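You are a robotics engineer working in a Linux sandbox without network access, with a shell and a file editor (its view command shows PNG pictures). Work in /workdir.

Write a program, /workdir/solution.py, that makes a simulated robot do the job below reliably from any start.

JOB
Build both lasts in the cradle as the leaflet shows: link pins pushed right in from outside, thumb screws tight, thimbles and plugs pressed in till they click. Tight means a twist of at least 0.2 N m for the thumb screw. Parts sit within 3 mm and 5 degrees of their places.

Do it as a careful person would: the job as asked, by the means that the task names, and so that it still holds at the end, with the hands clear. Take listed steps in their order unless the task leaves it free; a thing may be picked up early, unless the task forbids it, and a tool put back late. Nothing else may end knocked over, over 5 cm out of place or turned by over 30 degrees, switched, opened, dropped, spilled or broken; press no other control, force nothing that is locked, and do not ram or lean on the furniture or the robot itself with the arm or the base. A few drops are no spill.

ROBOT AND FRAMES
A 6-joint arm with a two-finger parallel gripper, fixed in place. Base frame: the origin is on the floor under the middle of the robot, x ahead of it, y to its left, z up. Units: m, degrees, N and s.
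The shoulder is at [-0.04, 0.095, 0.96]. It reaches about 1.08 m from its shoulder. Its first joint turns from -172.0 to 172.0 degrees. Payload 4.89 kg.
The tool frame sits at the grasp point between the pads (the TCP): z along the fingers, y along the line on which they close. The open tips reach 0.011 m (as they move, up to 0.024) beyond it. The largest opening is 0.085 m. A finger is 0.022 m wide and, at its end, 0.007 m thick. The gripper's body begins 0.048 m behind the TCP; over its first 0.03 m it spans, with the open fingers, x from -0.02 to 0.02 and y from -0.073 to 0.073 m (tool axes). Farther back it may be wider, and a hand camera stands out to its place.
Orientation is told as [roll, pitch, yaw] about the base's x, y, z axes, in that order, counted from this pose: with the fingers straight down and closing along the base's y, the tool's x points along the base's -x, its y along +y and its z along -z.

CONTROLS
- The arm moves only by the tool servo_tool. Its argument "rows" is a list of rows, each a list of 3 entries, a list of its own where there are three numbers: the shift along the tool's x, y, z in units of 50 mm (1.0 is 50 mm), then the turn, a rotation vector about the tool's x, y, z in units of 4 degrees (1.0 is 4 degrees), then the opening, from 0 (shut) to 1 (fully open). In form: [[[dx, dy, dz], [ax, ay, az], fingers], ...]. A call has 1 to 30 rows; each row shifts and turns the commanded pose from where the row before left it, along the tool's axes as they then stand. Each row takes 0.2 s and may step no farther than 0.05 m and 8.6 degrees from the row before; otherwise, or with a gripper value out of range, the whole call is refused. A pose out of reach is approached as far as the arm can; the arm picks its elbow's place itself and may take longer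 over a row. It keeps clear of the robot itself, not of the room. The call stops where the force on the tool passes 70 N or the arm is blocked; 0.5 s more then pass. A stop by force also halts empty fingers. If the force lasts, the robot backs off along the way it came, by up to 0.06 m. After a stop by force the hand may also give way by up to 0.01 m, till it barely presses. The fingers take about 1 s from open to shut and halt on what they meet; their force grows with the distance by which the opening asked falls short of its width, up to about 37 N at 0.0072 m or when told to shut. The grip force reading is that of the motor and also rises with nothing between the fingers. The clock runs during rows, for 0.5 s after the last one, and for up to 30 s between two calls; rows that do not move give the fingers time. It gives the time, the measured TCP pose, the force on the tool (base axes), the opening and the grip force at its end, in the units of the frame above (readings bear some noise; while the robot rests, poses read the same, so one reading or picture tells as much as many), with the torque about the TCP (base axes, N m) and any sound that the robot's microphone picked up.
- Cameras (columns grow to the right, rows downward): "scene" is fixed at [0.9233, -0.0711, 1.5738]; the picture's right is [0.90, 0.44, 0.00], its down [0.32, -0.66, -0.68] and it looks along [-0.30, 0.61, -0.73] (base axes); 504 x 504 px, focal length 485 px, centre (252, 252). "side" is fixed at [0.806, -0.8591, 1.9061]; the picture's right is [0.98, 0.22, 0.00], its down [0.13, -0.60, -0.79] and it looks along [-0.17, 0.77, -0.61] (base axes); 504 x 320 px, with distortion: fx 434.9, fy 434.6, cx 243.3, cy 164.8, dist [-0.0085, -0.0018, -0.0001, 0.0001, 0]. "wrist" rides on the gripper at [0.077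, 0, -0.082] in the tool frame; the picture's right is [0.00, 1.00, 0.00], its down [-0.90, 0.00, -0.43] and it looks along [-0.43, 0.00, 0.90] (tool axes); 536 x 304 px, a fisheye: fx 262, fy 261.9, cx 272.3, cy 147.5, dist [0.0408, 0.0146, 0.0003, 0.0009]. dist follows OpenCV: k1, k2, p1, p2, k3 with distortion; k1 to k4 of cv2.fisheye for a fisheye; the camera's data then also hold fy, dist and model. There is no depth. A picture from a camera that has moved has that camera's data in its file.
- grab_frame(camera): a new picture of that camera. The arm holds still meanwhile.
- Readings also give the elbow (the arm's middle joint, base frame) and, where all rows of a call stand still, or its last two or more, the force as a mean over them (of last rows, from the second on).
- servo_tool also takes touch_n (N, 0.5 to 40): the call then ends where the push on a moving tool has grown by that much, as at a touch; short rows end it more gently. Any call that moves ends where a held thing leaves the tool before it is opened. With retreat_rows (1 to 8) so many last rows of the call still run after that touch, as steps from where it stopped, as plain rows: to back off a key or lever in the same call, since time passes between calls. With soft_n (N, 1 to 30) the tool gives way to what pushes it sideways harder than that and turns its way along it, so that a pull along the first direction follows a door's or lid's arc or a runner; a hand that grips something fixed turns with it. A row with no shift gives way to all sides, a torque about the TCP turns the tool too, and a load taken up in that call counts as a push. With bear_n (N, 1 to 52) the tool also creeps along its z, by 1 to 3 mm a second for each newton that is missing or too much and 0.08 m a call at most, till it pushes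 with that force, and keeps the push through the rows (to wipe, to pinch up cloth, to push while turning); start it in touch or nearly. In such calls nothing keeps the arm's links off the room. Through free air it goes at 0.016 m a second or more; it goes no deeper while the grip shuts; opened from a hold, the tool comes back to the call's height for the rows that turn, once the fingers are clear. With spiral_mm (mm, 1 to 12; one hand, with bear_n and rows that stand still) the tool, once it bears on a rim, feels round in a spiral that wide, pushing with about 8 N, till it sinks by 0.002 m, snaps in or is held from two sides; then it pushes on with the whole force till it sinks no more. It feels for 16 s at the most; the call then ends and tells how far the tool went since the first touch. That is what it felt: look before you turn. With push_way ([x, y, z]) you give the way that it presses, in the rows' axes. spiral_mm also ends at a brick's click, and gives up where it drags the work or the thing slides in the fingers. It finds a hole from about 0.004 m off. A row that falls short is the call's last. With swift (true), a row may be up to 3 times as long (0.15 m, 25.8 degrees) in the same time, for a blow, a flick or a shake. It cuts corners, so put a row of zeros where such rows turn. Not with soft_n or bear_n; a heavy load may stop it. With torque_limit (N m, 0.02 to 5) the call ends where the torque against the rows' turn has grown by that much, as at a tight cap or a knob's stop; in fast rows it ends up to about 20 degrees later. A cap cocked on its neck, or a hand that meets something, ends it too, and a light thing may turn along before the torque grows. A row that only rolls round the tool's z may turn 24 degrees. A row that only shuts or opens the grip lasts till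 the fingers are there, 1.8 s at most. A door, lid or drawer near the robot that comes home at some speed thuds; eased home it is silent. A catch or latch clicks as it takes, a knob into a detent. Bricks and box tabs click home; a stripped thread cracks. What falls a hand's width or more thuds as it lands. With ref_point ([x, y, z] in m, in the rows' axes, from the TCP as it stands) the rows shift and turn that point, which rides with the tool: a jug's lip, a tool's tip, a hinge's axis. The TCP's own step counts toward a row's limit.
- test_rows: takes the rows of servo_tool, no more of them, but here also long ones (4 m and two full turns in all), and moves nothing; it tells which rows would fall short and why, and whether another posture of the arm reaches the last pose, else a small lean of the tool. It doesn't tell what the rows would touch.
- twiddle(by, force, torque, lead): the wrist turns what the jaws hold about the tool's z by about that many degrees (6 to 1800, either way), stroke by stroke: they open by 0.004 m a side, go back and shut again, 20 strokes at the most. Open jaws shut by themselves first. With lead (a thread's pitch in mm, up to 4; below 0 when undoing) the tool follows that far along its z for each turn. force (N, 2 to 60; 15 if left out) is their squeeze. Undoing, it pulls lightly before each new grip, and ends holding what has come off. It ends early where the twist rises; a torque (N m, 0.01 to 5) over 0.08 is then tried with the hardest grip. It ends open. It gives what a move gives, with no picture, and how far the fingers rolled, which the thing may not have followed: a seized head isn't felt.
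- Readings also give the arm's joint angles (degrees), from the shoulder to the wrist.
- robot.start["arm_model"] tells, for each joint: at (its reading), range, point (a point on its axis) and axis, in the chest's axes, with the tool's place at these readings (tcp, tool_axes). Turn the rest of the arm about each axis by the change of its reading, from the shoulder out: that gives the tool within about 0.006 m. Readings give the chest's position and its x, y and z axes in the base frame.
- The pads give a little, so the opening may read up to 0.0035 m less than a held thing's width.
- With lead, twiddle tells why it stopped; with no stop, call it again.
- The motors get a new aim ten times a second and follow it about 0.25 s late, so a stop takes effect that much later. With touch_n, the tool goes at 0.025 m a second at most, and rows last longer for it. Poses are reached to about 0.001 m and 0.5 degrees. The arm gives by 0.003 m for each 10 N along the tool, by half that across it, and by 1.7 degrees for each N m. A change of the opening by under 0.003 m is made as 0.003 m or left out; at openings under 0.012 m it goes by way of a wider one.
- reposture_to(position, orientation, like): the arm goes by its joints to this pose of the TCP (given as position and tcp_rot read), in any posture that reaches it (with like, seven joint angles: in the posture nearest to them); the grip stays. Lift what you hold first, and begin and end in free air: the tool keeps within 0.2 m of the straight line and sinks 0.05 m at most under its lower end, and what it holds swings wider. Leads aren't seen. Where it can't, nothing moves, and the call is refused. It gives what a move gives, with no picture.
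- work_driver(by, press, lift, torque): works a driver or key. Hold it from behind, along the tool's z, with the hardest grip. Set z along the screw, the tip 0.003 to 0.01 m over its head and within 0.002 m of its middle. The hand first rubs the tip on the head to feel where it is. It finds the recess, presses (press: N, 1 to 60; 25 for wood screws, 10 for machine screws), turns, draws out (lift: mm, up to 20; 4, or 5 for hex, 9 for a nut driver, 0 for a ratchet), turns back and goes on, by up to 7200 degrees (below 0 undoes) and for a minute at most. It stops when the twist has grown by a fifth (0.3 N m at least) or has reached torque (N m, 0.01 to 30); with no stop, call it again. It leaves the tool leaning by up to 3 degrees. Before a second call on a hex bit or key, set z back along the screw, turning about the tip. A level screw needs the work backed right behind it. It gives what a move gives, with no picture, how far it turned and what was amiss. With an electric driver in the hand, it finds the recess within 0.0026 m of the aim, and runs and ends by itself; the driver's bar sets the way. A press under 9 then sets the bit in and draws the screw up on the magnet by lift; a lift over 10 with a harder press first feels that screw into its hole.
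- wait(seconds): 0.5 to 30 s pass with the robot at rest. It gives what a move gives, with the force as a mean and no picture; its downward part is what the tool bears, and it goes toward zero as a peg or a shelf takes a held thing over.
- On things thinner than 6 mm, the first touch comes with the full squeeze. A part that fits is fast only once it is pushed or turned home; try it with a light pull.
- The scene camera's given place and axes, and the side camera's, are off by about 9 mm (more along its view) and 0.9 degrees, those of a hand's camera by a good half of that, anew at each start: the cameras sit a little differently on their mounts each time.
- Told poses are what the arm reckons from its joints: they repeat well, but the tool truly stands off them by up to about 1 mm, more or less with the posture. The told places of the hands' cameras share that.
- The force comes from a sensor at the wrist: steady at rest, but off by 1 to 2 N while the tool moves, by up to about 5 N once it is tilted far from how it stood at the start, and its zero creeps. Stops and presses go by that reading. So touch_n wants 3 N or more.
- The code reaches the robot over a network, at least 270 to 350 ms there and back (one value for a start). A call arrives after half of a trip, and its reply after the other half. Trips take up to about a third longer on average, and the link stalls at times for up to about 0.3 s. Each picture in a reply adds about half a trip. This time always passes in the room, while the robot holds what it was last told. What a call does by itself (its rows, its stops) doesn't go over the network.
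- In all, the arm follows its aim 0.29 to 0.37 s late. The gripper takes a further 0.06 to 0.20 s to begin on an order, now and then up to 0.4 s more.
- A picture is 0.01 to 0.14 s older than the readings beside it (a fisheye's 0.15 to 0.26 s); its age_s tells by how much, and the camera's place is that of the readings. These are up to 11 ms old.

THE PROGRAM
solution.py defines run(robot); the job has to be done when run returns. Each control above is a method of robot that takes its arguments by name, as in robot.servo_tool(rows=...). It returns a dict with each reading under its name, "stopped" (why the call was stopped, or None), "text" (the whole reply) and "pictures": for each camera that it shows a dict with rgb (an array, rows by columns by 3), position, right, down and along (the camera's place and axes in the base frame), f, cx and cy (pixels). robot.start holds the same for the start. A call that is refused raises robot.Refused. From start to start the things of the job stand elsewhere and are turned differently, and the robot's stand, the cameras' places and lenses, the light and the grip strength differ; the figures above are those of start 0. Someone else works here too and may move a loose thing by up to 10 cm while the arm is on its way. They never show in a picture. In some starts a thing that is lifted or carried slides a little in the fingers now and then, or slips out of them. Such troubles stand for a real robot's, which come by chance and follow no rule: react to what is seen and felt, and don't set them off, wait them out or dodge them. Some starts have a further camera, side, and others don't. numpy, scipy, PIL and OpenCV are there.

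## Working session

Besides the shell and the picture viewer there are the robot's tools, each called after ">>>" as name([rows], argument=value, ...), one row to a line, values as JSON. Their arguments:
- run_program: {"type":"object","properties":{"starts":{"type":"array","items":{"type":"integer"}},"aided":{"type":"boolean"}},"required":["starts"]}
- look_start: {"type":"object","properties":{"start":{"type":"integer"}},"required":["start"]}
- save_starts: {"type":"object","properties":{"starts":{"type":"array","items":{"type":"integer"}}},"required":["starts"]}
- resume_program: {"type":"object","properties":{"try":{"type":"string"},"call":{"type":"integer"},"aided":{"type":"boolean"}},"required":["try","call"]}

Start 0 reads:
time_s: 0.0
position: [0.3258, 0.473, 1.0347]
tcp_rot: [0.1, 0.0, -0.1]
force: [0.0, 0.0, 0.0]
moment: [0.0, 0.0, 0.0]
opening: 0.0853
grip_force: 0.1
joint angles: [46.3, 6.5, 0.0, 99.2, 105.7, 89.9, 46.4]
elbow: [0.0881, 0.0399, 1.3821]
chest position: [-0.0, 0.0001, 0.96]
chest axes: [[1.0, 0.0, 0.0], [0.0, 1.0, 0.0], [0.0, 0.0, 1.0]]
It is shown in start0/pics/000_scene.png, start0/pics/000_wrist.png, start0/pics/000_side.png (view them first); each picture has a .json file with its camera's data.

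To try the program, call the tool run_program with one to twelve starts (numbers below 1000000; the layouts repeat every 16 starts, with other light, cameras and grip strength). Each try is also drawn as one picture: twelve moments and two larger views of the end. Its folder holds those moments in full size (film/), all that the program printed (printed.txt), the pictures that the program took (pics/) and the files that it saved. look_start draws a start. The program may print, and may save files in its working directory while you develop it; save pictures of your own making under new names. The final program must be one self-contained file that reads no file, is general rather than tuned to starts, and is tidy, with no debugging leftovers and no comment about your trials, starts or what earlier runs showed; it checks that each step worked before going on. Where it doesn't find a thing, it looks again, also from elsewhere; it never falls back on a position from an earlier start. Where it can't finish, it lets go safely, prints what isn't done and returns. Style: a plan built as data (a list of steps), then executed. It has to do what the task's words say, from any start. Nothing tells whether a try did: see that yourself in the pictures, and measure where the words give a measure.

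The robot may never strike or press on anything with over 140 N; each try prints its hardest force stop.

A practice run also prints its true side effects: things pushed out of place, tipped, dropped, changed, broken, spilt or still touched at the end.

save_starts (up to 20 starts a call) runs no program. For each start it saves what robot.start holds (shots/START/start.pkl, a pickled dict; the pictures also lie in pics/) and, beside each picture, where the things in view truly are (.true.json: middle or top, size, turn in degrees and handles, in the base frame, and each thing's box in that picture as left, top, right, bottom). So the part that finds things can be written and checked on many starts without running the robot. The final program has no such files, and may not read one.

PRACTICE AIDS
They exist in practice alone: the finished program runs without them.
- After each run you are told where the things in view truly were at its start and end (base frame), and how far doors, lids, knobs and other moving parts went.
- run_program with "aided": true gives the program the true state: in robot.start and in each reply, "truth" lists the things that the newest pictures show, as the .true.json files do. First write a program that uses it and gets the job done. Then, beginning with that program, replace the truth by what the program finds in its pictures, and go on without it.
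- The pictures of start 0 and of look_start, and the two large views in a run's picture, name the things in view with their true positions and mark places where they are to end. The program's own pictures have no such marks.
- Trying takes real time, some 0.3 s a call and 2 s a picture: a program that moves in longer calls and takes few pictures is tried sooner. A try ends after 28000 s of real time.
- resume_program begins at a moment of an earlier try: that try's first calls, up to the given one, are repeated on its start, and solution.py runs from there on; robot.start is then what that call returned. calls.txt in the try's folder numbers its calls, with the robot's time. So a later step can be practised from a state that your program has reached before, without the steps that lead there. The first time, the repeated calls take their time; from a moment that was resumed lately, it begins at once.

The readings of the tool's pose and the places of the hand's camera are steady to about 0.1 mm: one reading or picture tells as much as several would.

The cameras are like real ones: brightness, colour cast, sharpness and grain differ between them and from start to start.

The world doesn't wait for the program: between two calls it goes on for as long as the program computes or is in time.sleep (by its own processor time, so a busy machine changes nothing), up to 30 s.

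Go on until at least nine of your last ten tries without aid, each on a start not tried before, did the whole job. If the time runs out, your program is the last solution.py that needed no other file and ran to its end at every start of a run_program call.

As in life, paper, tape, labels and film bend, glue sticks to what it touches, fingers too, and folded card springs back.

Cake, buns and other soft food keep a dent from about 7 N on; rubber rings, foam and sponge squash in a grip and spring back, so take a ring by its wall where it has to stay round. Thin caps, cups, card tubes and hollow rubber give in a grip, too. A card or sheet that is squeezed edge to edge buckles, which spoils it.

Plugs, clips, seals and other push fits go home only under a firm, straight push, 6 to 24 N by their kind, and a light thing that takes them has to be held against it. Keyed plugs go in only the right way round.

```bash
cd /workdir; ls -laR . | head -50; cat start0/pics/*.json; nproc; free -g; python3 -c "import cv2, scipy, numpy; print(cv2.__version__, scipy.__version__, numpy.__version__)"; pip list 2>/dev/null
```

```text
.:
total 16
drwxr-xr-x  4 agent agent 4096 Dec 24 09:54 .
drwxr-xr-x 22 root  root  4096 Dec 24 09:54 ..
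drwxr-xr-x  2 agent agent 4096 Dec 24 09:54 pics
drwxr-xr-x  3 agent agent 4096 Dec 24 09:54 start0

./pics:
total 8
drwxr-xr-x 2 agent agent 4096 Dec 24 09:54 .
drwxr-xr-x 4 agent agent 4096 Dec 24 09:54 ..

./start0:
total 12
drwxr-xr-x 3 agent agent 4096 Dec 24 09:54 .
drwxr-xr-x 4 agent agent 4096 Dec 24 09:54 ..
drwxr-xr-x 2 agent agent 4096 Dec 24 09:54 pics

./start0/pics:
total 916
drwxr-xr-x 2 agent agent   4096 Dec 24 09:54 .
drwxr-xr-x 3 agent agent   4096 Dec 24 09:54 ..
-rw-r--r-- 1 agent agent    198 Jan  1  1970 000_scene.json
-rw-r--r-- 1 agent agent 352730 Jan  1  1970 000_scene.png
-rw-r--r-- 1 agent agent    276 Jan  1  1970 000_side.json
-rw-r--r-- 1 agent agent 272892 Jan  1  1970 000_side.png
-rw-r--r-- 1 agent agent    269 Jan  1  1970 000_wrist.json
-rw-r--r-- 1 agent agent 283693 Jan  1  1970 000_wrist.png
{"position": [0.9233, -0.0711, 1.5738], "right": [0.8996, 0.4367, 0.0], "down": [0.3199, -0.6589, -0.6808], "along": [-0.2973, 0.6124, -0.7325], "f": 485.4, "cx": 252.0, "cy": 252.0, "age_s": 0.109}{"position": [0.806, -0.8591, 1.9061], "right": [0.9764, 0.2158, 0.0], "down": [0.1324, -0.599, -0.7897], "along": [-0.1704, 0.7711, -0.6135], "f": 434.9, "cx": 243.3, "cy": 164.8, "fy": 434.6, "dist": [-0.0085, -0.0018, -0.0001, 0.0001, 0], "model": "radial", "age_s": 0.117}{"position": [0.2481, 0.4726, 1.1159], "right": [0.0015, 1.0, 0.0009], "down": [0.9038, -0.0017, 0.4278], "along": [0.4278, 0.0002, -0.9038], "f": 262.0, "cx": 272.3, "cy": 147.5, "fy": 261.9, "dist": [0.0408, 0.0146, 0.0003, 0.0009], "model": "fisheye", "age_s": 0.16}2
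               total        used        free      shared  buff/cache   available
Mem:               3           0           3           0           0           3
Swap:              0           0           0
4.12.0 1.16.1 2.3.5
```

View /workdir/start0/pics/000_scene.png

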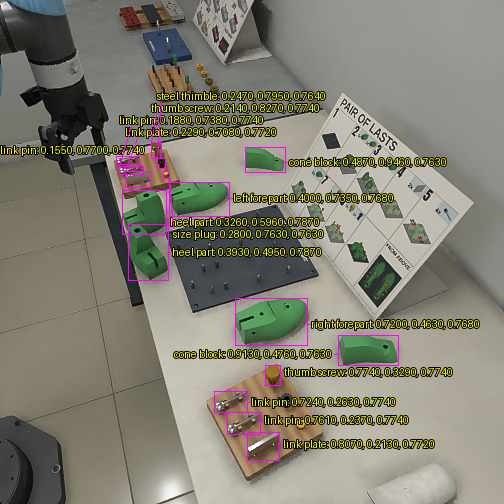

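View /workdir/start0/pics/000_wrist.png

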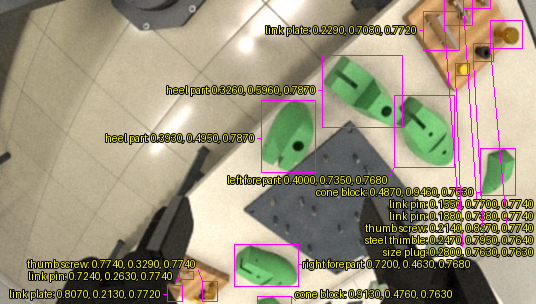

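View /workdir/start0/pics/000_side.png

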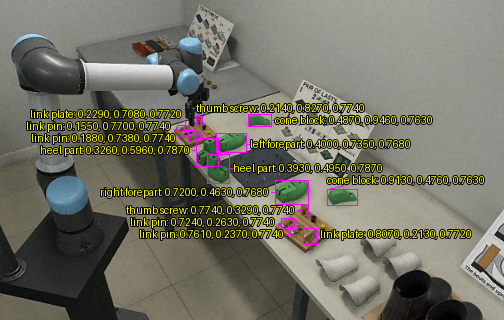

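>>> save_starts(starts=[0,1,2,3,4,5,6,7,8,9,10,11,12,13,14,15])

```text
shots/0: start.pkl, pics/000_scene.true.json, pics/000_wrist.true.json, pics/000_side.true.json
shots/1: start.pkl, pics/000_scene.true.json, pics/000_wrist.true.json, pics/000_side.true.json
shots/2: start.pkl, pics/000_scene.true.json, pics/000_wrist.true.json, pics/000_side.true.json
shots/3: start.pkl, pics/000_scene.true.json, pics/000_wrist.true.json, pics/000_side.true.json
shots/4: start.pkl, pics/000_scene.true.json, pics/000_wrist.true.json, pics/000_side.true.json
shots/5: start.pkl, pics/000_scene.true.json, pics/000_wrist.true.json, pics/000_side.true.json
shots/6: start.pkl, pics/000_scene.true.json, pics/000_wrist.true.json, pics/000_side.true.json
shots/7: start.pkl, pics/000_scene.true.json, pics/000_wrist.true.json, pics/000_side.true.json
shots/8: start.pkl, pics/000_scene.true.json, pics/000_wrist.true.json, pics/000_side.true.json
shots/9: start.pkl, pics/000_scene.true.json, pics/000_wrist.true.json, pics/000_side.true.json
shots/10: start.pkl, pics/000_scene.true.json, pics/000_wrist.true.json, pics/000_side.true.json
shots/11: start.pkl, pics/000_scene.true.json, pics/000_wrist.true.json, pics/000_side.true.json
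shots/12: start.pkl, pics/000_scene.true.json, pics/000_wrist.true.json, pics/000_side.true.json
shots/13: start.pkl, pics/000_scene.true.json, pics/000_wrist.true.json, pics/000_side.true.json
shots/14: start.pkl, pics/000_scene.true.json, pics/000_wrist.true.json, pics/000_side.true.json
shots/15: start.pkl, pics/000_scene.true.json, pics/000_wrist.true.json, pics/000_side.true.json
```

```bash
cd /workdir; ls -R shots | head -40; cat shots/0/pics/*scene*.true.json; pip list 2>/dev/null; python3 -V; which gcc g++ cc
```

```text
shots:
0
1
10
11
12
13
14
15
2
3
4
5
6
7
8
9

shots/0:
pics
start.pkl

shots/0/pics:
000_scene.json
000_scene.png
000_scene.true.json
000_side.json
000_side.png
000_side.true.json
000_wrist.json
000_wrist.png
000_wrist.true.json

shots/1:
pics
start.pkl

shots/1/pics:
000_scene.json
000_scene.png
{"time_s": 0.0, "things": [{"name": "left forepart", "centre": [0.4, 0.735, 0.768], "size": [0.15, 0.082, 0.057], "yaw": 54.0, "tilt": 0, "foot_top_z": [0.74, 0.797], "box": [169, 182, 229, 216]}, {"name": "heel part", "centre": [0.326, 0.596, 0.787], "size": [0.095, 0.057, 0.095], "yaw": -124.0, "tilt": 0, "foot_top_z": [0.74, 0.835], "box": [122, 190, 166, 234]}, {"name": "cone block", "centre": [0.487, 0.946, 0.763], "size": [0.106, 0.059, 0.045], "yaw": 17.0, "tilt": 0, "foot_top_z": [0.74, 0.785], "box": [245, 147, 285, 172]}, {"name": "link plate", "centre": [0.229, 0.708, 0.772], "size": [0.058, 0.006, 0.044], "yaw": 46.0, "tilt": 0, "foot_top_z": [0.75, 0.794], "box": [125, 171, 150, 187]}, {"name": "link pin", "centre": [0.155, 0.77, 0.774], "size": [0.014, 0.014, 0.061], "yaw": -44.0, "tilt": 90, "foot_top_z": [0.766, 0.782], "box": [116, 156, 139, 164]}, {"name": "link pin", "centre": [0.188, 0.738, 0.774], "size": [0.014, 0.014, 0.061], "yaw":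 -44.0, "tilt": 90, "foot_top_z": [0.766, 0.782], "box": [119, 166, 143, 174]}, {"name": "right forepart", "centre": [0.72, 0.463, 0.768], "size": [0.15, 0.082, 0.057], "yaw": 48.0, "tilt": 0, "foot_top_z": [0.74, 0.797], "box": [235, 298, 307, 345]}, {"name": "heel part", "centre": [0.393, 0.495, 0.787], "size": [0.095, 0.057, 0.095], "yaw": -26.0, "tilt": 0, "foot_top_z": [0.74, 0.835], "box": [128, 224, 168, 280]}, {"name": "cone block", "centre": [0.913, 0.476, 0.763], "size": [0.106, 0.059, 0.045], "yaw": 29.0, "tilt": 0, "foot_top_z": [0.74, 0.785], "box": [338, 335, 398, 365]}, {"name": "link plate", "centre": [0.807, 0.213, 0.772], "size": [0.058, 0.006, 0.044], "yaw": 55.0, "tilt": 0, "foot_top_z": [0.75, 0.794], "box": [247, 432, 279, 460]}, {"name": "link pin", "centre": [0.724, 0.263, 0.774], "size": [0.014, 0.014, 0.061], "yaw": -35.0, "tilt": 90, "foot_top_z": [0.766, 0.782], "box": [214, 391, 247, 412]}, {"name": "link pin", "centre": [0.761, 0.237, 0.774], "size": [0.014, 0.014, 0.061], "yaw": -35.0, "tilt": 90, "foot_top_z": [0.766, 0.782], "box": [227, 412, 260, 434]}, {"name": "thumb screw", "centre": [0.214, 0.827, 0.774], "size": [0.026, 0.026, 0.057], "yaw": -44.0, "tilt": 0, "foot_top_z": [0.746, 0.803], "box": [151, 142, 161, 158]}, {"name": "steel thimble", "centre": [0.247, 0.795, 0.764], "size": [0.021, 0.021, 0.036], "yaw": -44.0, "tilt": 0, "foot_top_z": [0.746, 0.782], "box": [157, 158, 165, 168]}, {"name": "size plug", "centre": [0.28, 0.763, 0.763], "size": [0.016, 0.016, 0.022], "yaw": -44.0, "tilt": 0, "foot_top_z": [0.752, 0.774], "box": [163, 171, 169, 178]}, {"name": "thumb screw", "centre": [0.774, 0.329, 0.774], "size": [0.026, 0.026, 0.057], "yaw": -35.0, "tilt": 0, "foot_top_z": [0.746, 0.803], "box": [265, 365, 280, 385]}]}Python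 3.13.15which: no gcc in (/usr/local/sbin:/usr/local/bin:/usr/sbin:/usr/bin:/sbin:/bin)
which: no g++ in (/usr/local/sbin:/usr/local/bin:/usr/sbin:/usr/bin:/sbin:/bin)
which: no cc in (/usr/local/sbin:/usr/local/bin:/usr/sbin:/usr/bin:/sbin:/bin)
```

```bash
cd /workdir; python3 -c "
import pickle, numpy as np
s=pickle.load(open('shots/0/start.pkl','rb'))
def show(d,i=0):
    for k,v in d.items():
        if isinstance(v,dict): print(' '*i+k+':'); show(v,i+2)
        elif isinstance(v,np.ndarray) and v.size>20: print(' '*i+k, v.shape, v.dtype)
        else: print(' '*i+k, repr(v))
show(s)
"
python3 -c "
from PIL import Image
ims=[Image.open(f'shots/{i}/pics/000_scene.png') for i in range(16)]
print([i.size for i in ims])
import pickle
for g in range(4):
    W=Image.new('RGB',(1400,1400))
    for k in range(4):
        s=pickle.load(open(f'shots/{g*4+k}/start.pkl','rb'))
        im=Image.fromarray(s['pictures']['scene']['rgb']).resize((700,700),Image.LANCZOS)
        W.paste(im,((k%2)*700,(k//2)*700))
    W.save(f'/tmp/m{g}.png')
"
```

```text
stopped None
text 'time_s: 0.0\nposition: [0.3258, 0.473, 1.0347]\ntcp_rot: [0.1, 0.0, -0.1]\nforce: [0.0, 0.0, 0.0]\nmoment: [0.0, 0.0, 0.0]\nopening: 0.0853\ngrip_force: 0.1\njoint angles: [46.3, 6.5, 0.0, 99.2, 105.7, 89.9, 46.4]\nelbow: [0.0881, 0.0399, 1.3821]\nchest position: [-0.0, 0.0001, 0.96]\nchest axes: [[1.0, 0.0, 0.0], [0.0, 1.0, 0.0], [0.0, 0.0, 1.0]]'
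time_s 0.0
position [0.3258, 0.473, 1.0347]
tcp_rot [0.1, 0.0, -0.1]
force [0.0, 0.0, 0.0]
moment [0.0, 0.0, 0.0]
opening 0.0853
grip_force 0.1
joint angles [46.3, 6.5, 0.0, 99.2, 105.7, 89.9, 46.4]
elbow [0.0881, 0.0399, 1.3821]
chest position [-0.0, 0.0001, 0.96]
chest axes [[1.0, 0.0, 0.0], [0.0, 1.0, 0.0], [0.0, 0.0, 1.0]]
pictures:
  scene:
    position array([ 0.9233, -0.0711,  1.5738])
    right array([0.8996, 0.4367, 0.    ])
    down array([ 0.3199, -0.6589, -0.6808])
    along array([-0.2973,  0.6124, -0.7325])
    f 485.4
    cx 252.0
    cy 252.0
    age_s 0.109
    rgb (504, 504, 3) uint8
  wrist:
    position array([0.2481, 0.4726, 1.1159])
    right array([1.5e-03, 1.0e+00, 9.0e-04])
    down array([ 0.9038, -0.0017,  0.4278])
    along array([ 4.278e-01,  2.000e-04, -9.038e-01])
    f 262.0
    cx 272.3
    cy 147.5
    fy 261.9
    dist array([0.0408, 0.0146, 0.0003, 0.0009])
    model 'fisheye'
    age_s 0.16
    rgb (304, 536, 3) uint8
  side:
    position array([ 0.806 , -0.8591,  1.9061])
    right array([0.9764, 0.2158, 0.    ])
    down array([ 0.1324, -0.599 , -0.7897])
    along array([-0.1704,  0.7711, -0.6135])
    f 434.9
    cx 243.3
    cy 164.8
    fy 434.6
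    dist array([-0.0085, -0.0018, -0.0001,  0.0001,  0.    ])
    model 'radial'
    age_s 0.117
    rgb (320, 504, 3) uint8
arm_model:
  at [46.31, 6.48, 0.0, 99.16, 105.67, 89.91, 46.38]
  range [[-170.0, 170.0], [-95.0, 112.0], [0.0, 0.0], [2.0, 164.0], [-66.0, 273.0], [-170.0, 170.0], [-175.0, 175.0]]
  point [[0.06, 0.0, 0.0], [-0.0398, 0.0953, 0.0], [-0.0398, 0.0953, 0.0], [0.0881, 0.0395, 0.4223], [0.3488, 0.3125, 0.3166], [0.257, 0.4002, 0.3166], [0.326, 0.4727, 0.2167]]
  axis [[0.0, 0.0, 1.0], [-0.7231, 0.6907, 0.0], [0.0, 0.0, 0.0], [-0.7231, 0.6907, 0.0], [0.7231, -0.6907, 0.0], [-0.6907, -0.7231, -0.0005], [-0.0008, 0.0015, -1.0]]
  slides [False, False, False, False, False, False, False]
  tcp [0.3258, 0.4729, 0.0746]
  tool_axes [[-1.0, 0.0011, 0.0008], [0.0011, 1.0, 0.0015], [-0.0008, 0.0015, -1.0]]
[(504, 504), (504, 504), (504, 504), (504, 504), (504, 504), (504, 504), (504, 504), (504, 504), (504, 504), (504, 504), (504, 504), (504, 504), (504, 504), (504, 504), (504, 504), (504, 504)]
```

View /tmp/m0.png

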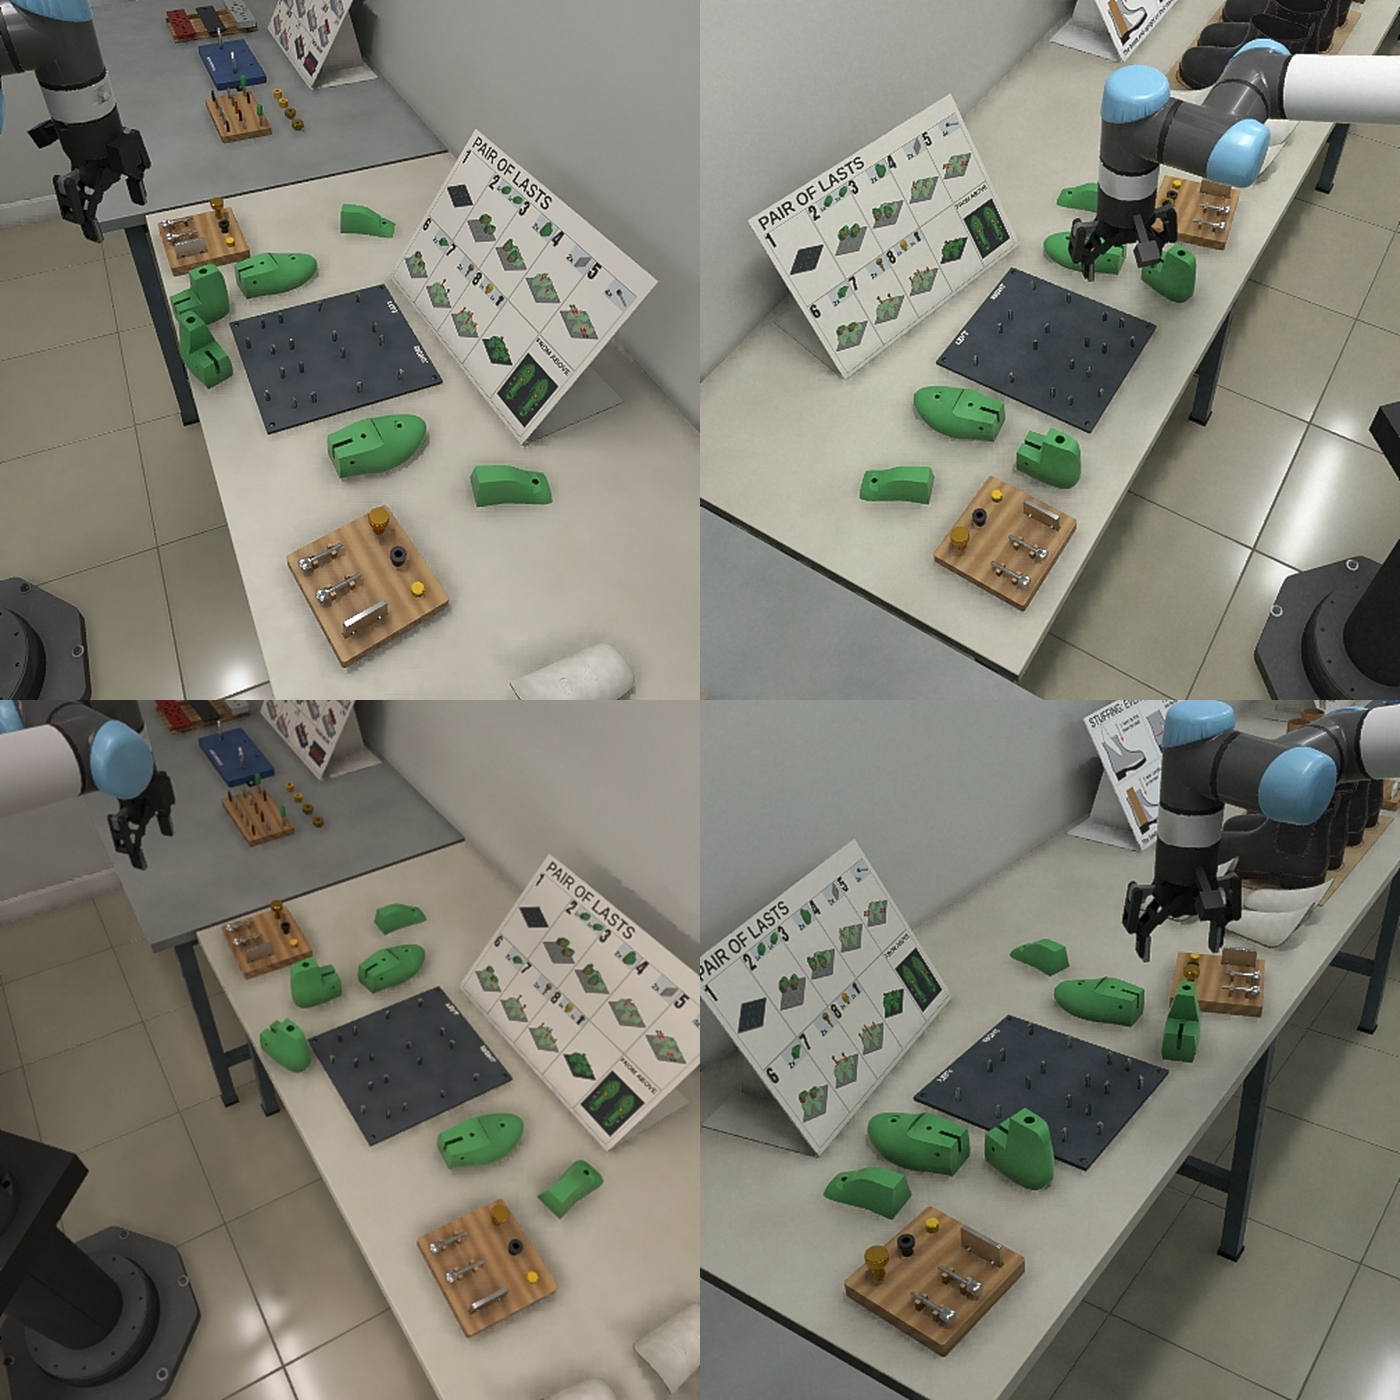

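View /tmp/m1.png

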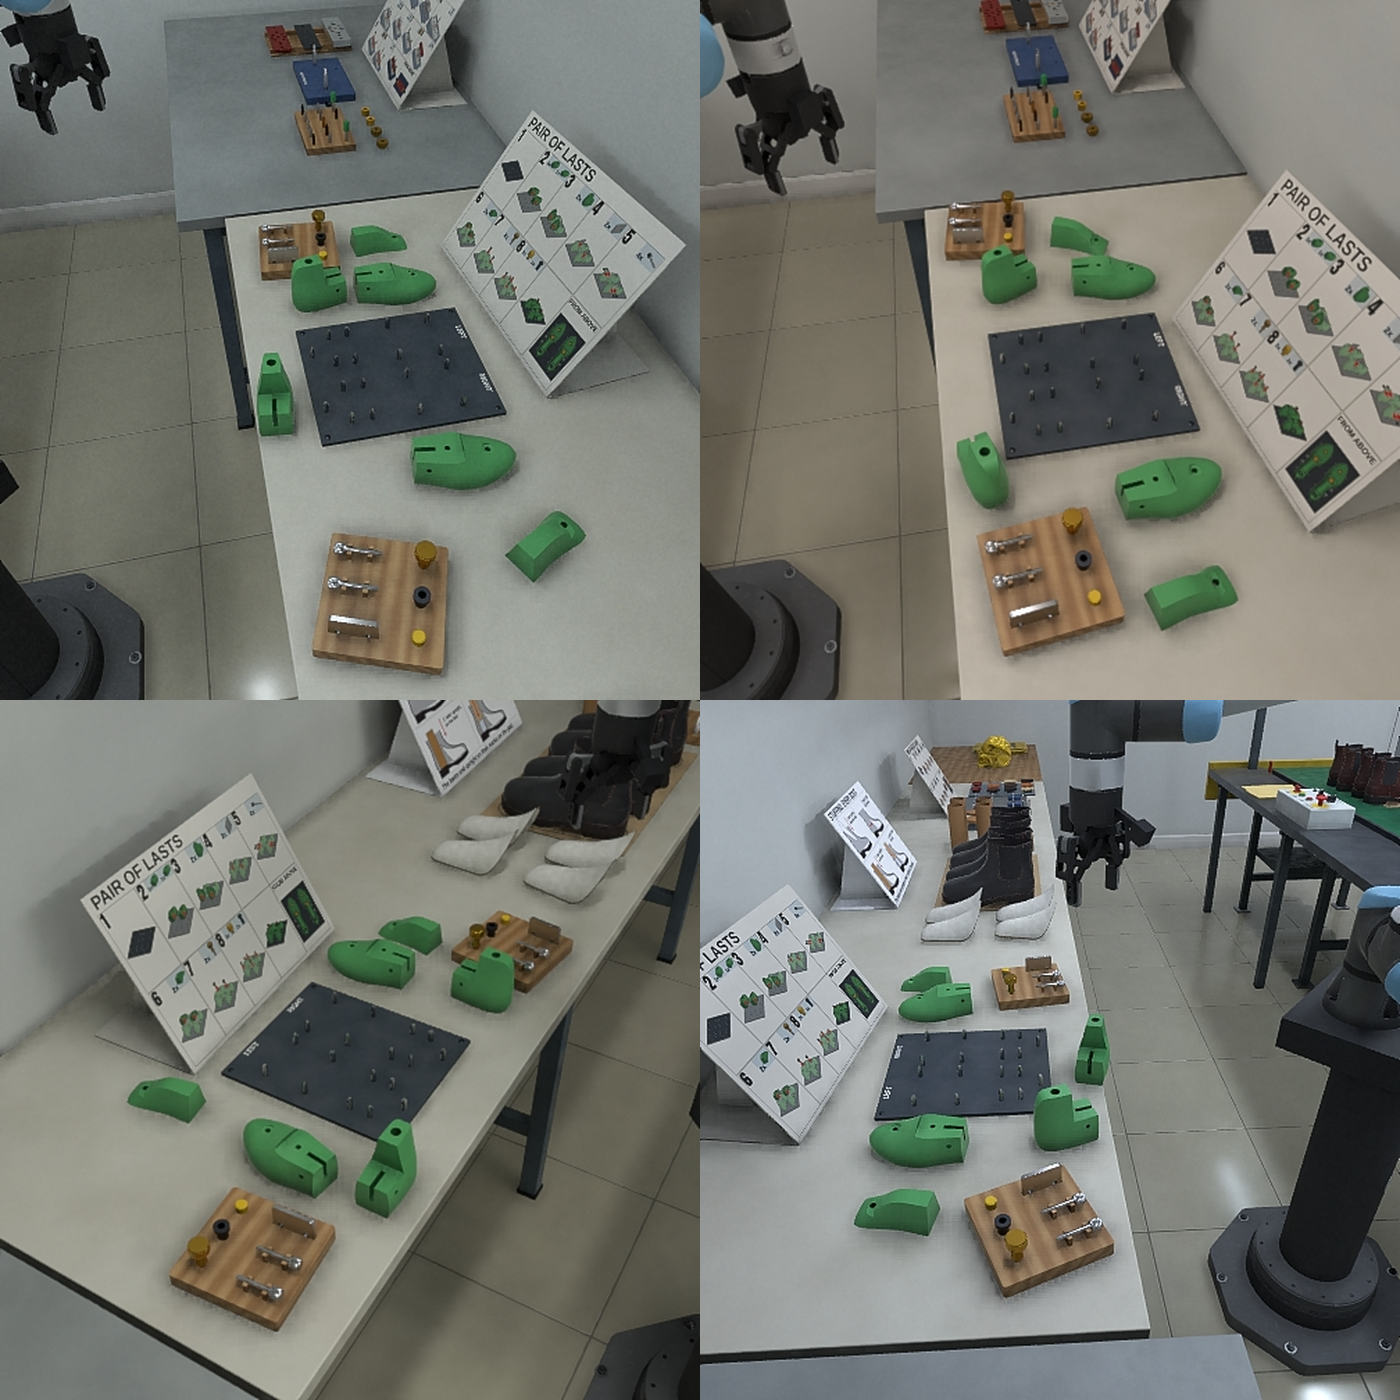

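View /tmp/m2.png

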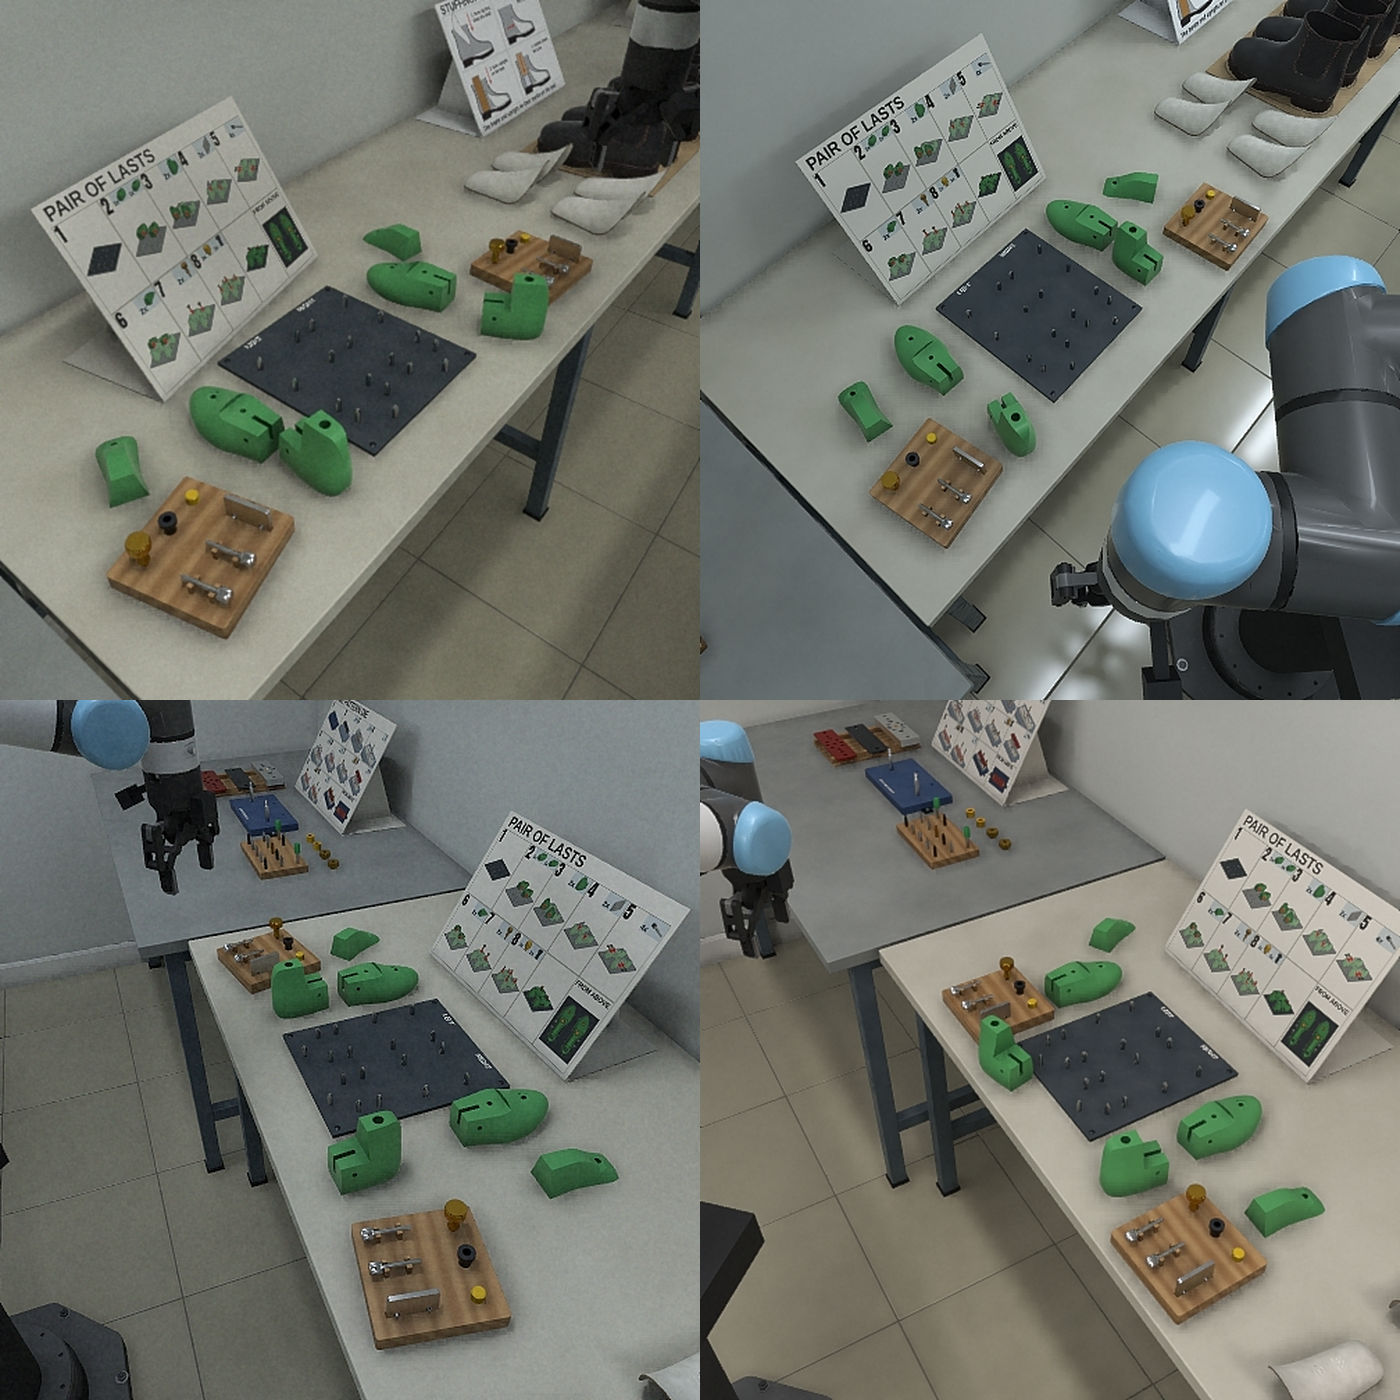

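View /tmp/m3.png

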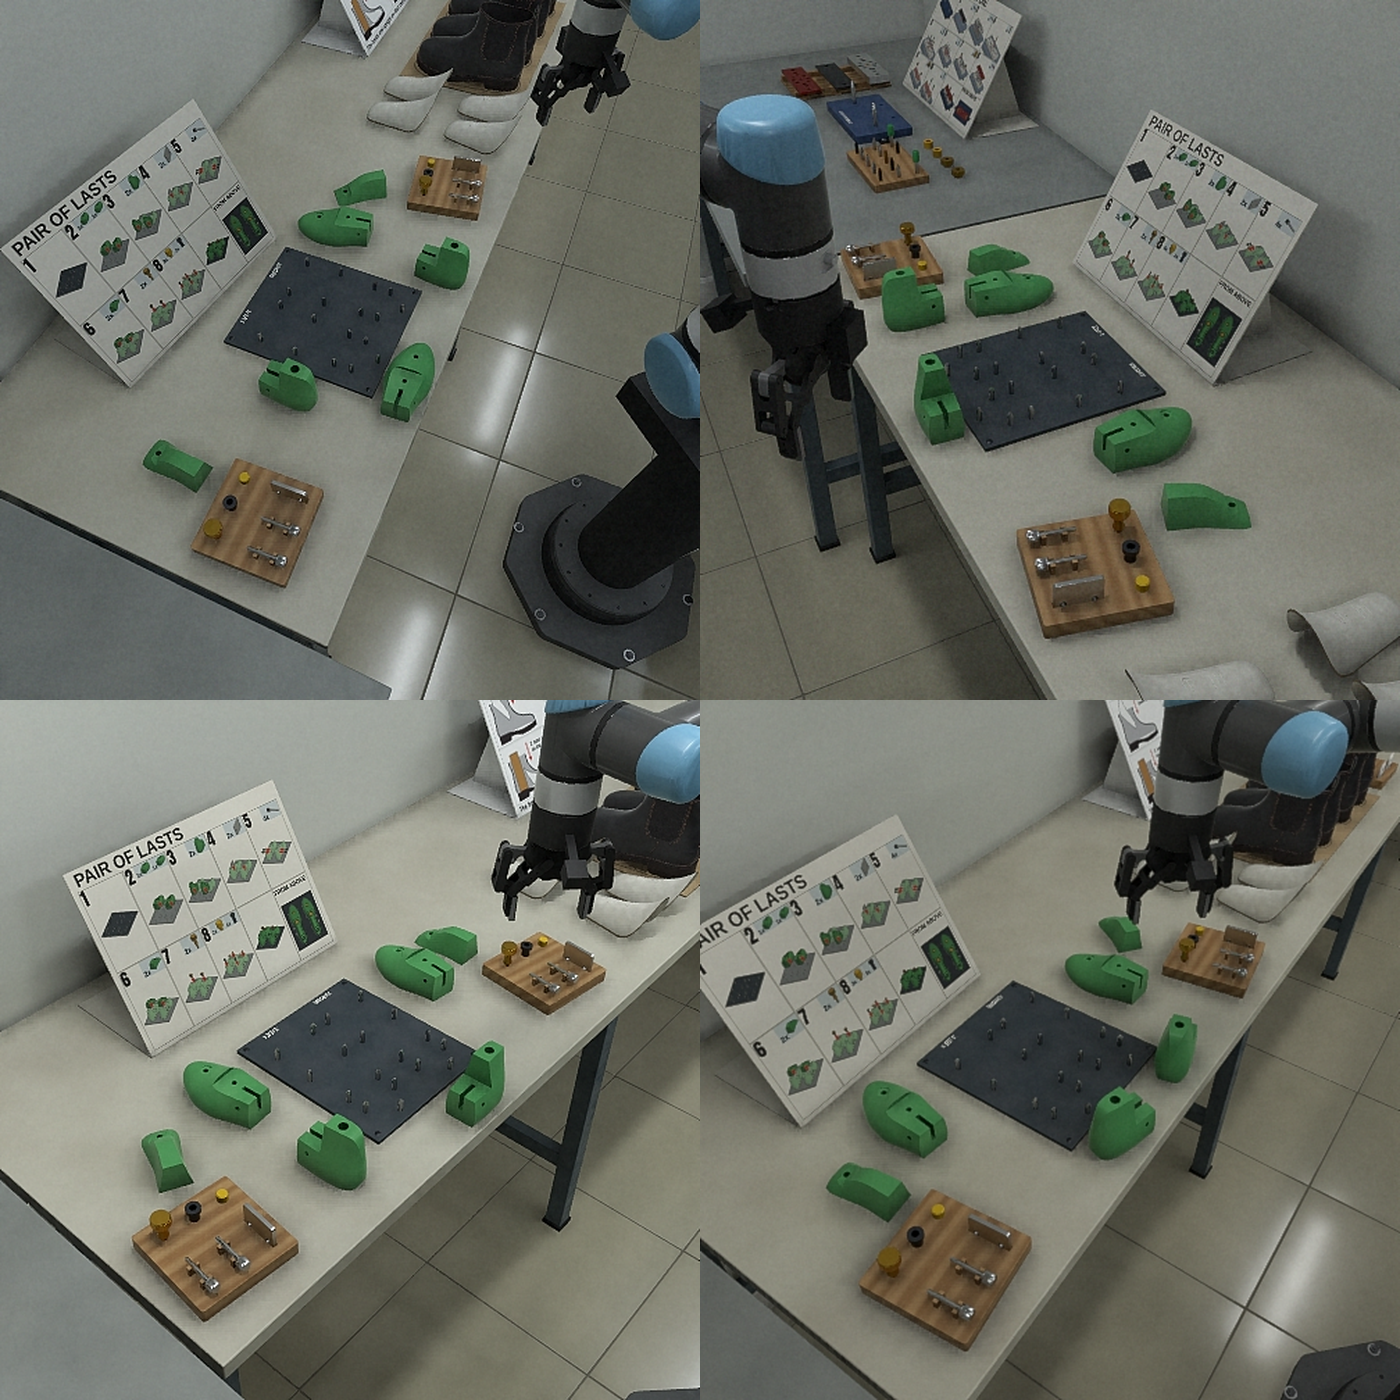

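```bash
cd /workdir; python3 -c "
import pickle, json, numpy as np, glob
for i in range(16):
    s=pickle.load(open(f'shots/{i}/start.pkl','rb'))
    print(i, s['position'], s['tcp_rot'], s['joint angles'], list(s['pictures']), s['pictures']['scene']['position'], s['pictures']['scene']['rgb'].shape, s['pictures']['wrist']['f'], s['pictures']['wrist']['rgb'].shape)
names=set()
for f in glob.glob('shots/*/pics/*.true.json'):
    for t in json.load(open(f))['things']:
        names.add((t['name'],tuple(t['size']),tuple(t['foot_top_z']), tuple(t.keys())))
for n in sorted(names): print(n)
"
```

```text
0 [0.3258, 0.473, 1.0347] [0.1, 0.0, -0.1] [46.3, 6.5, 0.0, 99.2, 105.7, 89.9, 46.4] ['scene', 'wrist', 'side'] [ 0.9233 -0.0711  1.5738] (504, 504, 3) 262.0 (304, 536, 3)
1 [0.3488, 0.4972, 1.0289] [0.0, 0.0, 0.1] [46.4, 11.1, 0.0, 94.6, 105.6, 90.0, 46.3] ['scene', 'wrist', 'side'] [-0.4565  0.8336  1.9257] (504, 504, 3) 262.0 (304, 536, 3)
2 [0.1454, 0.5595, 1.0644] [0.0, 0.0, 0.0] [67.6, 8.8, 0.0, 92.0, 100.8, 90.1, 67.6] ['scene', 'wrist', 'side'] [ 0.7101 -0.1565  1.6762] (504, 504, 3) 262.0 (304, 536, 3)
3 [0.4368, 0.4141, 1.011] [0.0, 0.0, 0.0] [33.8, 9.8, 0.0, 98.9, 108.7, 90.0, 33.8] ['scene', 'wrist', 'side'] [-0.5549  0.8153  1.6227] (504, 504, 3) 262.0 (304, 536, 3)
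4 [-0.0232, 0.5193, 1.0822] [0.1, 0.0, 0.0] [84.3, 2.8, 0.0, 96.1, 98.9, 90.0, 84.3] ['scene', 'wrist', 'side'] [ 0.8324 -0.0683  1.5349] (504, 504, 3) 262.0 (304, 536, 3)
5 [0.1134, 0.4766, 1.0531] [0.0, 0.0, 0.0] [67.4, -2.9, 0.0, 106.1, 103.2, 90.0, 67.4] ['scene', 'wrist', 'side'] [0.8574 0.0261 1.5598] (504, 504, 3) 262.0 (304, 536, 3)
6 [0.4121, 0.1977, 1.0843] [0.0, -0.1, 0.0] [10.0, -14.8, 0.0, 111.3, 96.6, 90.0, 10.0] ['scene', 'wrist', 'side'] [-0.6441  0.7998  1.7377] (504, 504, 3) 262.0 (304, 536, 3)
7 [0.3927, 0.4039, 1.0627] [-0.1, 0.0, 0.1] [35.7, 3.0, 0.0, 98.7, 101.7, 90.1, 35.7] ['scene', 'wrist', 'side'] [-0.1682  1.1051  1.3854] (504, 504, 3) 262.0 (304, 536, 3)
8 [0.6099, 0.1518, 1.016] [0.0, 0.0, 0.0] [1.8, 11.0, 0.0, 96.7, 107.7, 90.0, 1.9] ['scene', 'wrist', 'side'] [-0.2289  0.6014  1.4381] (504, 504, 3) 262.0 (304, 536, 3)
9 [-0.0027, 0.4384, 1.092] [0.1, 0.0, 0.0] [80.5, -9.1, 0.0, 105.8, 96.8, 90.0, 80.5] ['scene', 'wrist', 'side'] [-0.0692  0.5179  1.6879] (504, 504, 3) 262.0 (304, 536, 3)
10 [0.2568, 0.5005, 1.0204] [-0.1, 0.0, 0.0] [54.1, 6.5, 0.0, 101.3, 107.7, 90.1, 54.1] ['scene', 'wrist', 'side'] [ 0.8455 -0.2431  1.4427] (504, 504, 3) 262.0 (304, 536, 3)
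11 [0.0594, 0.4531, 1.0123] [-0.3, -0.2, 0.2] [73.0, -4.9, 0.0, 114.0, 108.9, 90.3, 72.9] ['scene', 'wrist', 'side'] [ 0.7214 -0.4519  1.7321] (504, 504, 3) 262.0 (304, 536, 3)
12 [0.5557, 0.0722, 1.0192] [0.0, 0.0, 0.0] [-7.2, 1.5, 0.0, 106.9, 108.3, 90.0, -7.2] ['scene', 'wrist', 'side'] [-0.1585  0.7348  1.6749] (504, 504, 3) 262.0 (304, 536, 3)
13 [0.5601, -0.0113, 1.0349] [0.0, 0.0, 0.0] [-16.8, 0.7, 0.0, 105.3, 106.0, 90.0, -16.8] ['scene', 'wrist', 'side'] [ 0.9849 -0.6119  1.5962] (504, 504, 3) 262.0 (304, 536, 3)
14 [0.3346, 0.378, 1.0634] [0.0, 0.0, 0.0] [37.3, -5.0, 0.0, 106.4, 101.5, 90.0, 37.3] ['scene', 'wrist', 'side'] [-0.689   0.6895  1.7447] (504, 504, 3) 262.0 (304, 536, 3)
15 [0.4725, 0.4378, 1.0142] [0.0, 0.0, 0.0] [33.8, 15.2, 0.0, 91.7, 106.9, 90.0, 33.9] ['scene', 'wrist', 'side'] [-0.2723  0.7376  1.5362] (504, 504, 3) 262.0 (304, 536, 3)
('cone block', (0.106, 0.059, 0.045), (0.74, 0.785), ('name', 'centre', 'size', 'yaw', 'tilt', 'foot_top_z'))
('cone block', (0.106, 0.059, 0.045), (0.74, 0.785), ('name', 'centre', 'size', 'yaw', 'tilt', 'foot_top_z', 'box'))
('heel part', (0.095, 0.057, 0.095), (0.74, 0.835), ('name', 'centre', 'size', 'yaw', 'tilt', 'foot_top_z'))
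('heel part', (0.095, 0.057, 0.095), (0.74, 0.835), ('name', 'centre', 'size', 'yaw', 'tilt', 'foot_top_z', 'box'))
('left forepart', (0.15, 0.082, 0.057), (0.74, 0.797), ('name', 'centre', 'size', 'yaw', 'tilt', 'foot_top_z'))
('left forepart', (0.15, 0.082, 0.057), (0.74, 0.797), ('name', 'centre', 'size', 'yaw', 'tilt', 'foot_top_z', 'box'))
('link pin', (0.014, 0.014, 0.061), (0.766, 0.782), ('name', 'centre', 'size', 'yaw', 'tilt', 'foot_top_z'))
('link pin', (0.014, 0.014, 0.061), (0.766, 0.782), ('name', 'centre', 'size', 'yaw', 'tilt', 'foot_top_z', 'box'))
('link plate', (0.058, 0.006, 0.044), (0.75, 0.794), ('name', 'centre', 'size', 'yaw', 'tilt', 'foot_top_z'))
('link plate', (0.058, 0.006, 0.044), (0.75, 0.794), ('name', 'centre', 'size', 'yaw', 'tilt', 'foot_top_z', 'box'))
('right forepart', (0.15, 0.082, 0.057), (0.74, 0.797), ('name', 'centre', 'size', 'yaw', 'tilt', 'foot_top_z'))
('right forepart', (0.15, 0.082, 0.057), (0.74, 0.797), ('name', 'centre', 'size', 'yaw', 'tilt', 'foot_top_z', 'box'))
('size plug', (0.016, 0.016, 0.022), (0.752, 0.774), ('name', 'centre', 'size', 'yaw', 'tilt', 'foot_top_z'))
('size plug', (0.016, 0.016, 0.022), (0.752, 0.774), ('name', 'centre', 'size', 'yaw', 'tilt', 'foot_top_z', 'box'))
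('steel thimble', (0.021, 0.021, 0.036), (0.746, 0.782), ('name', 'centre', 'size', 'yaw', 'tilt', 'foot_top_z'))
('steel thimble', (0.021, 0.021, 0.036), (0.746, 0.782), ('name', 'centre', 'size', 'yaw', 'tilt', 'foot_top_z', 'box'))
('thumb screw', (0.026, 0.026, 0.057), (0.746, 0.803), ('name', 'centre', 'size', 'yaw', 'tilt', 'foot_top_z'))
('thumb screw', (0.026, 0.026, 0.057), (0.746, 0.803), ('name', 'centre', 'size', 'yaw', 'tilt', 'foot_top_z', 'box'))
```

```bash
mkdir -p /workdir/dev && cd /workdir/dev && cat > geo.py <<'EOF'
import numpy as np, cv2, math, time
from scipy.spatial.transform import Rotation as Rot
R0 = np.diag([-1.0, 1.0, -1.0])
def rz(d):
    return Rot.from_euler('z', d, degrees=True).as_matrix()
def rpy2R(r):
    return Rot.from_euler('xyz', r, degrees=True).as_matrix() @ R0
def R2rpy(R):
    return Rot.from_matrix(R @ R0.T).as_euler('xyz', degrees=True)
class Cam:
    def __init__(s, d):
        s.p = np.array(d['position'], float)
        R = np.array([d['right'], d['down'], d['along']], float).T
        u,_,vt = np.linalg.svd(R); s.R = u@vt
        s.fx = d['f']; s.fy = d.get('fy', d['f']); s.cx = d['cx']; s.cy = d['cy']
        s.model = d.get('model'); s.dist = np.array(d.get('dist', [0]*5), float)
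        s.rgb = d.get('rgb')
    def project(s, P):
        Q = (np.asarray(P, float) - s.p) @ s.R
        x, y, z = Q[..., 0], Q[..., 1], Q[..., 2]
        if s.model == 'fisheye':
            r = np.hypot(x, y) + 1e-12; t = np.arctan2(r, z); t2 = t*t; k = s.dist
            g = t*(1+t2*(k[0]+t2*(k[1]+t2*(k[2]+t2*k[3]))))/r
            a, b = x*g, y*g
        else:
            a, b = x/z, y/z
            k = s.dist; r2 = a*a+b*b; g = 1+r2*(k[0]+r2*(k[1]+r2*k[4]))
            a, b = a*g+2*k[2]*a*b+k[3]*(r2+2*a*a), b*g+k[2]*(r2+2*b*b)+2*k[3]*a*b
        return np.stack([s.fx*a+s.cx, s.fy*b+s.cy], -1)
    def ray(s, uv):
        uv = np.asarray(uv, float)
        a = (uv[..., 0]-s.cx)/s.fx; b = (uv[..., 1]-s.cy)/s.fy
        if s.model == 'fisheye':
            r = np.hypot(a, b)+1e-12; t = r.copy(); k = s.dist
            for _ in range(8):
                t2 = t*t; t = r/(1+t2*(k[0]+t2*(k[1]+t2*(k[2]+t2*k[3]))))
            d = np.stack([a/r*np.sin(t), b/r*np.sin(t), np.cos(t)], -1)
        else:
            x, y = a.copy(), b.copy(); k = s.dist
            for _ in range(5):
                r2 = x*x+y*y; g = 1+r2*(k[0]+r2*(k[1]+r2*k[4])); x, y = a/g, b/g
            d = np.stack([x, y, np.ones_like(x)], -1); d /= np.linalg.norm(d, axis=-1, keepdims=True)
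        return d @ s.R.T
    def on_z(s, uv, z):
        d = s.ray(uv); return s.p + d*((z-s.p[2])/d[..., 2])[..., None]
EOF
cd /workdir; python3 -c "
import sys; sys.path.insert(0,'dev')
from geo import *
import pickle
s=pickle.load(open('shots/0/start.pkl','rb'))
c=Cam(s['pictures']['scene'])
k=504/700
bl,br=c.on_z(np.array([[390,285],[523,442]])*k,0.74)
print(bl,br,np.linalg.norm(br-bl))
e=(br-bl)/np.linalg.norm(br-bl)
for uv,b in (((476,129),bl),((657,278),br)):
    d=c.ray(np.array(uv)*k); t=((b-c.p)@e)/(d@e); print(c.p+t*d, c.p+t*d-b)
print(c.on_z(np.array([[230,322],[388,285],[441,381],[269,430]])*k,0.746))
"
```

```text
[0.57973167 0.80650094 0.74      ] [0.9002632  0.56994892 0.74      ] 0.39836831778384424
[0.66714627 0.92494904 1.01636426] [0.0874146  0.1184481  0.27636426]
[0.99105517 0.69297341 1.00203215] [0.09079197 0.12302448 0.26203215]
[[0.36996949 0.58960779 0.746     ]
 [0.57889108 0.79857742 0.746     ]
 [0.74862399 0.62371111 0.746     ]
 [0.54930395 0.41927588 0.746     ]]
```

```bash
cd /workdir/dev && cat > arm0.py <<'EOF'
class Arm:
    def __init__(s, robot):
        s.r = robot; s.take(robot.start); s.g = 1.0
    def take(s, rep):
        s.last = rep
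        s.p = np.array(rep['position'], float); s.R = rpy2R(rep['tcp_rot'])
        return rep
    def rows_to(s, p0, R0_, p1, R1, g, step=0.04, turn=7.0):
        rv = Rot.from_matrix(R0_.T @ R1).as_rotvec(degrees=True)
        n = max(1, math.ceil(np.linalg.norm(p1-p0)/step), math.ceil(np.linalg.norm(rv)/turn))
        rows = []; R = R0_; dR = Rot.from_rotvec(rv/n, degrees=True).as_matrix()
        for _ in range(n):
            rows.append([list(map(float, R.T @ (p1-p0)/n/0.05)), list(map(float, rv/n/4)), float(g)]); R = R @ dR
        return rows
    def move(s, p, R=None, g=None, step=0.04, turn=7.0, **kw):
        if R is None: R = s.R
        if g is not None: s.g = g
        rows = s.rows_to(s.p, s.R, np.array(p, float), R, s.g, step, turn)
        for i in range(0, len(rows), 30):
            rep = s.take(s.r.servo_tool(rows=rows[i:i+30], **kw))
            if rep['stopped']: break
        return rep
EOF
cat > ex1.py <<'EOF'
def run(robot):
    import pickle
    a = Arm(robot)
    bl = np.array([0.5797,0.8065,0.74]); br = np.array([0.9003,0.5699,0.74]); up = np.array([0.089,0.121,0.27])
    e = (br-bl)/np.linalg.norm(br-bl); u = up/np.linalg.norm(up); n = np.cross(e,u)
    Rc = np.array([[0,1,0],[-0.9038,0,-0.4278],[-0.4278,0,0.9038]]).T
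    Rw = np.array([-e, u, -n]).T
    R = Rw @ Rc.T
    pics = []
    first = True
    for v, us in ((0.20, (0.05,0.125,0.2,0.275,0.35)), (0.075, (0.35,0.275,0.2,0.125,0.05))):
        for uu in us:
            c = bl + e*uu + u*(v+0.015) + n*0.155
            p = c - R @ np.array([0.077,0,-0.082])
            if first:
                rep = a.move(p+n*0.08, R); print(rep['text']); print(rep.keys(), list(rep['pictures']))
                first = False
            rep = a.move(p, R)
            print(np.round(p,4), R2rpy(R).round(2), rep['position'], rep['tcp_rot'], rep['stopped'], rep['joint angles'], rep['time_s'])
            f = robot.grab_frame(camera='wrist'); pics.append(f['pictures']['wrist'])
    print(f['text'])
    pickle.dump(pics, open('leaf.pkl','wb'))
EOF
cat geo.py arm0.py ex1.py > ../solution.py
```

```text
(no output)
```

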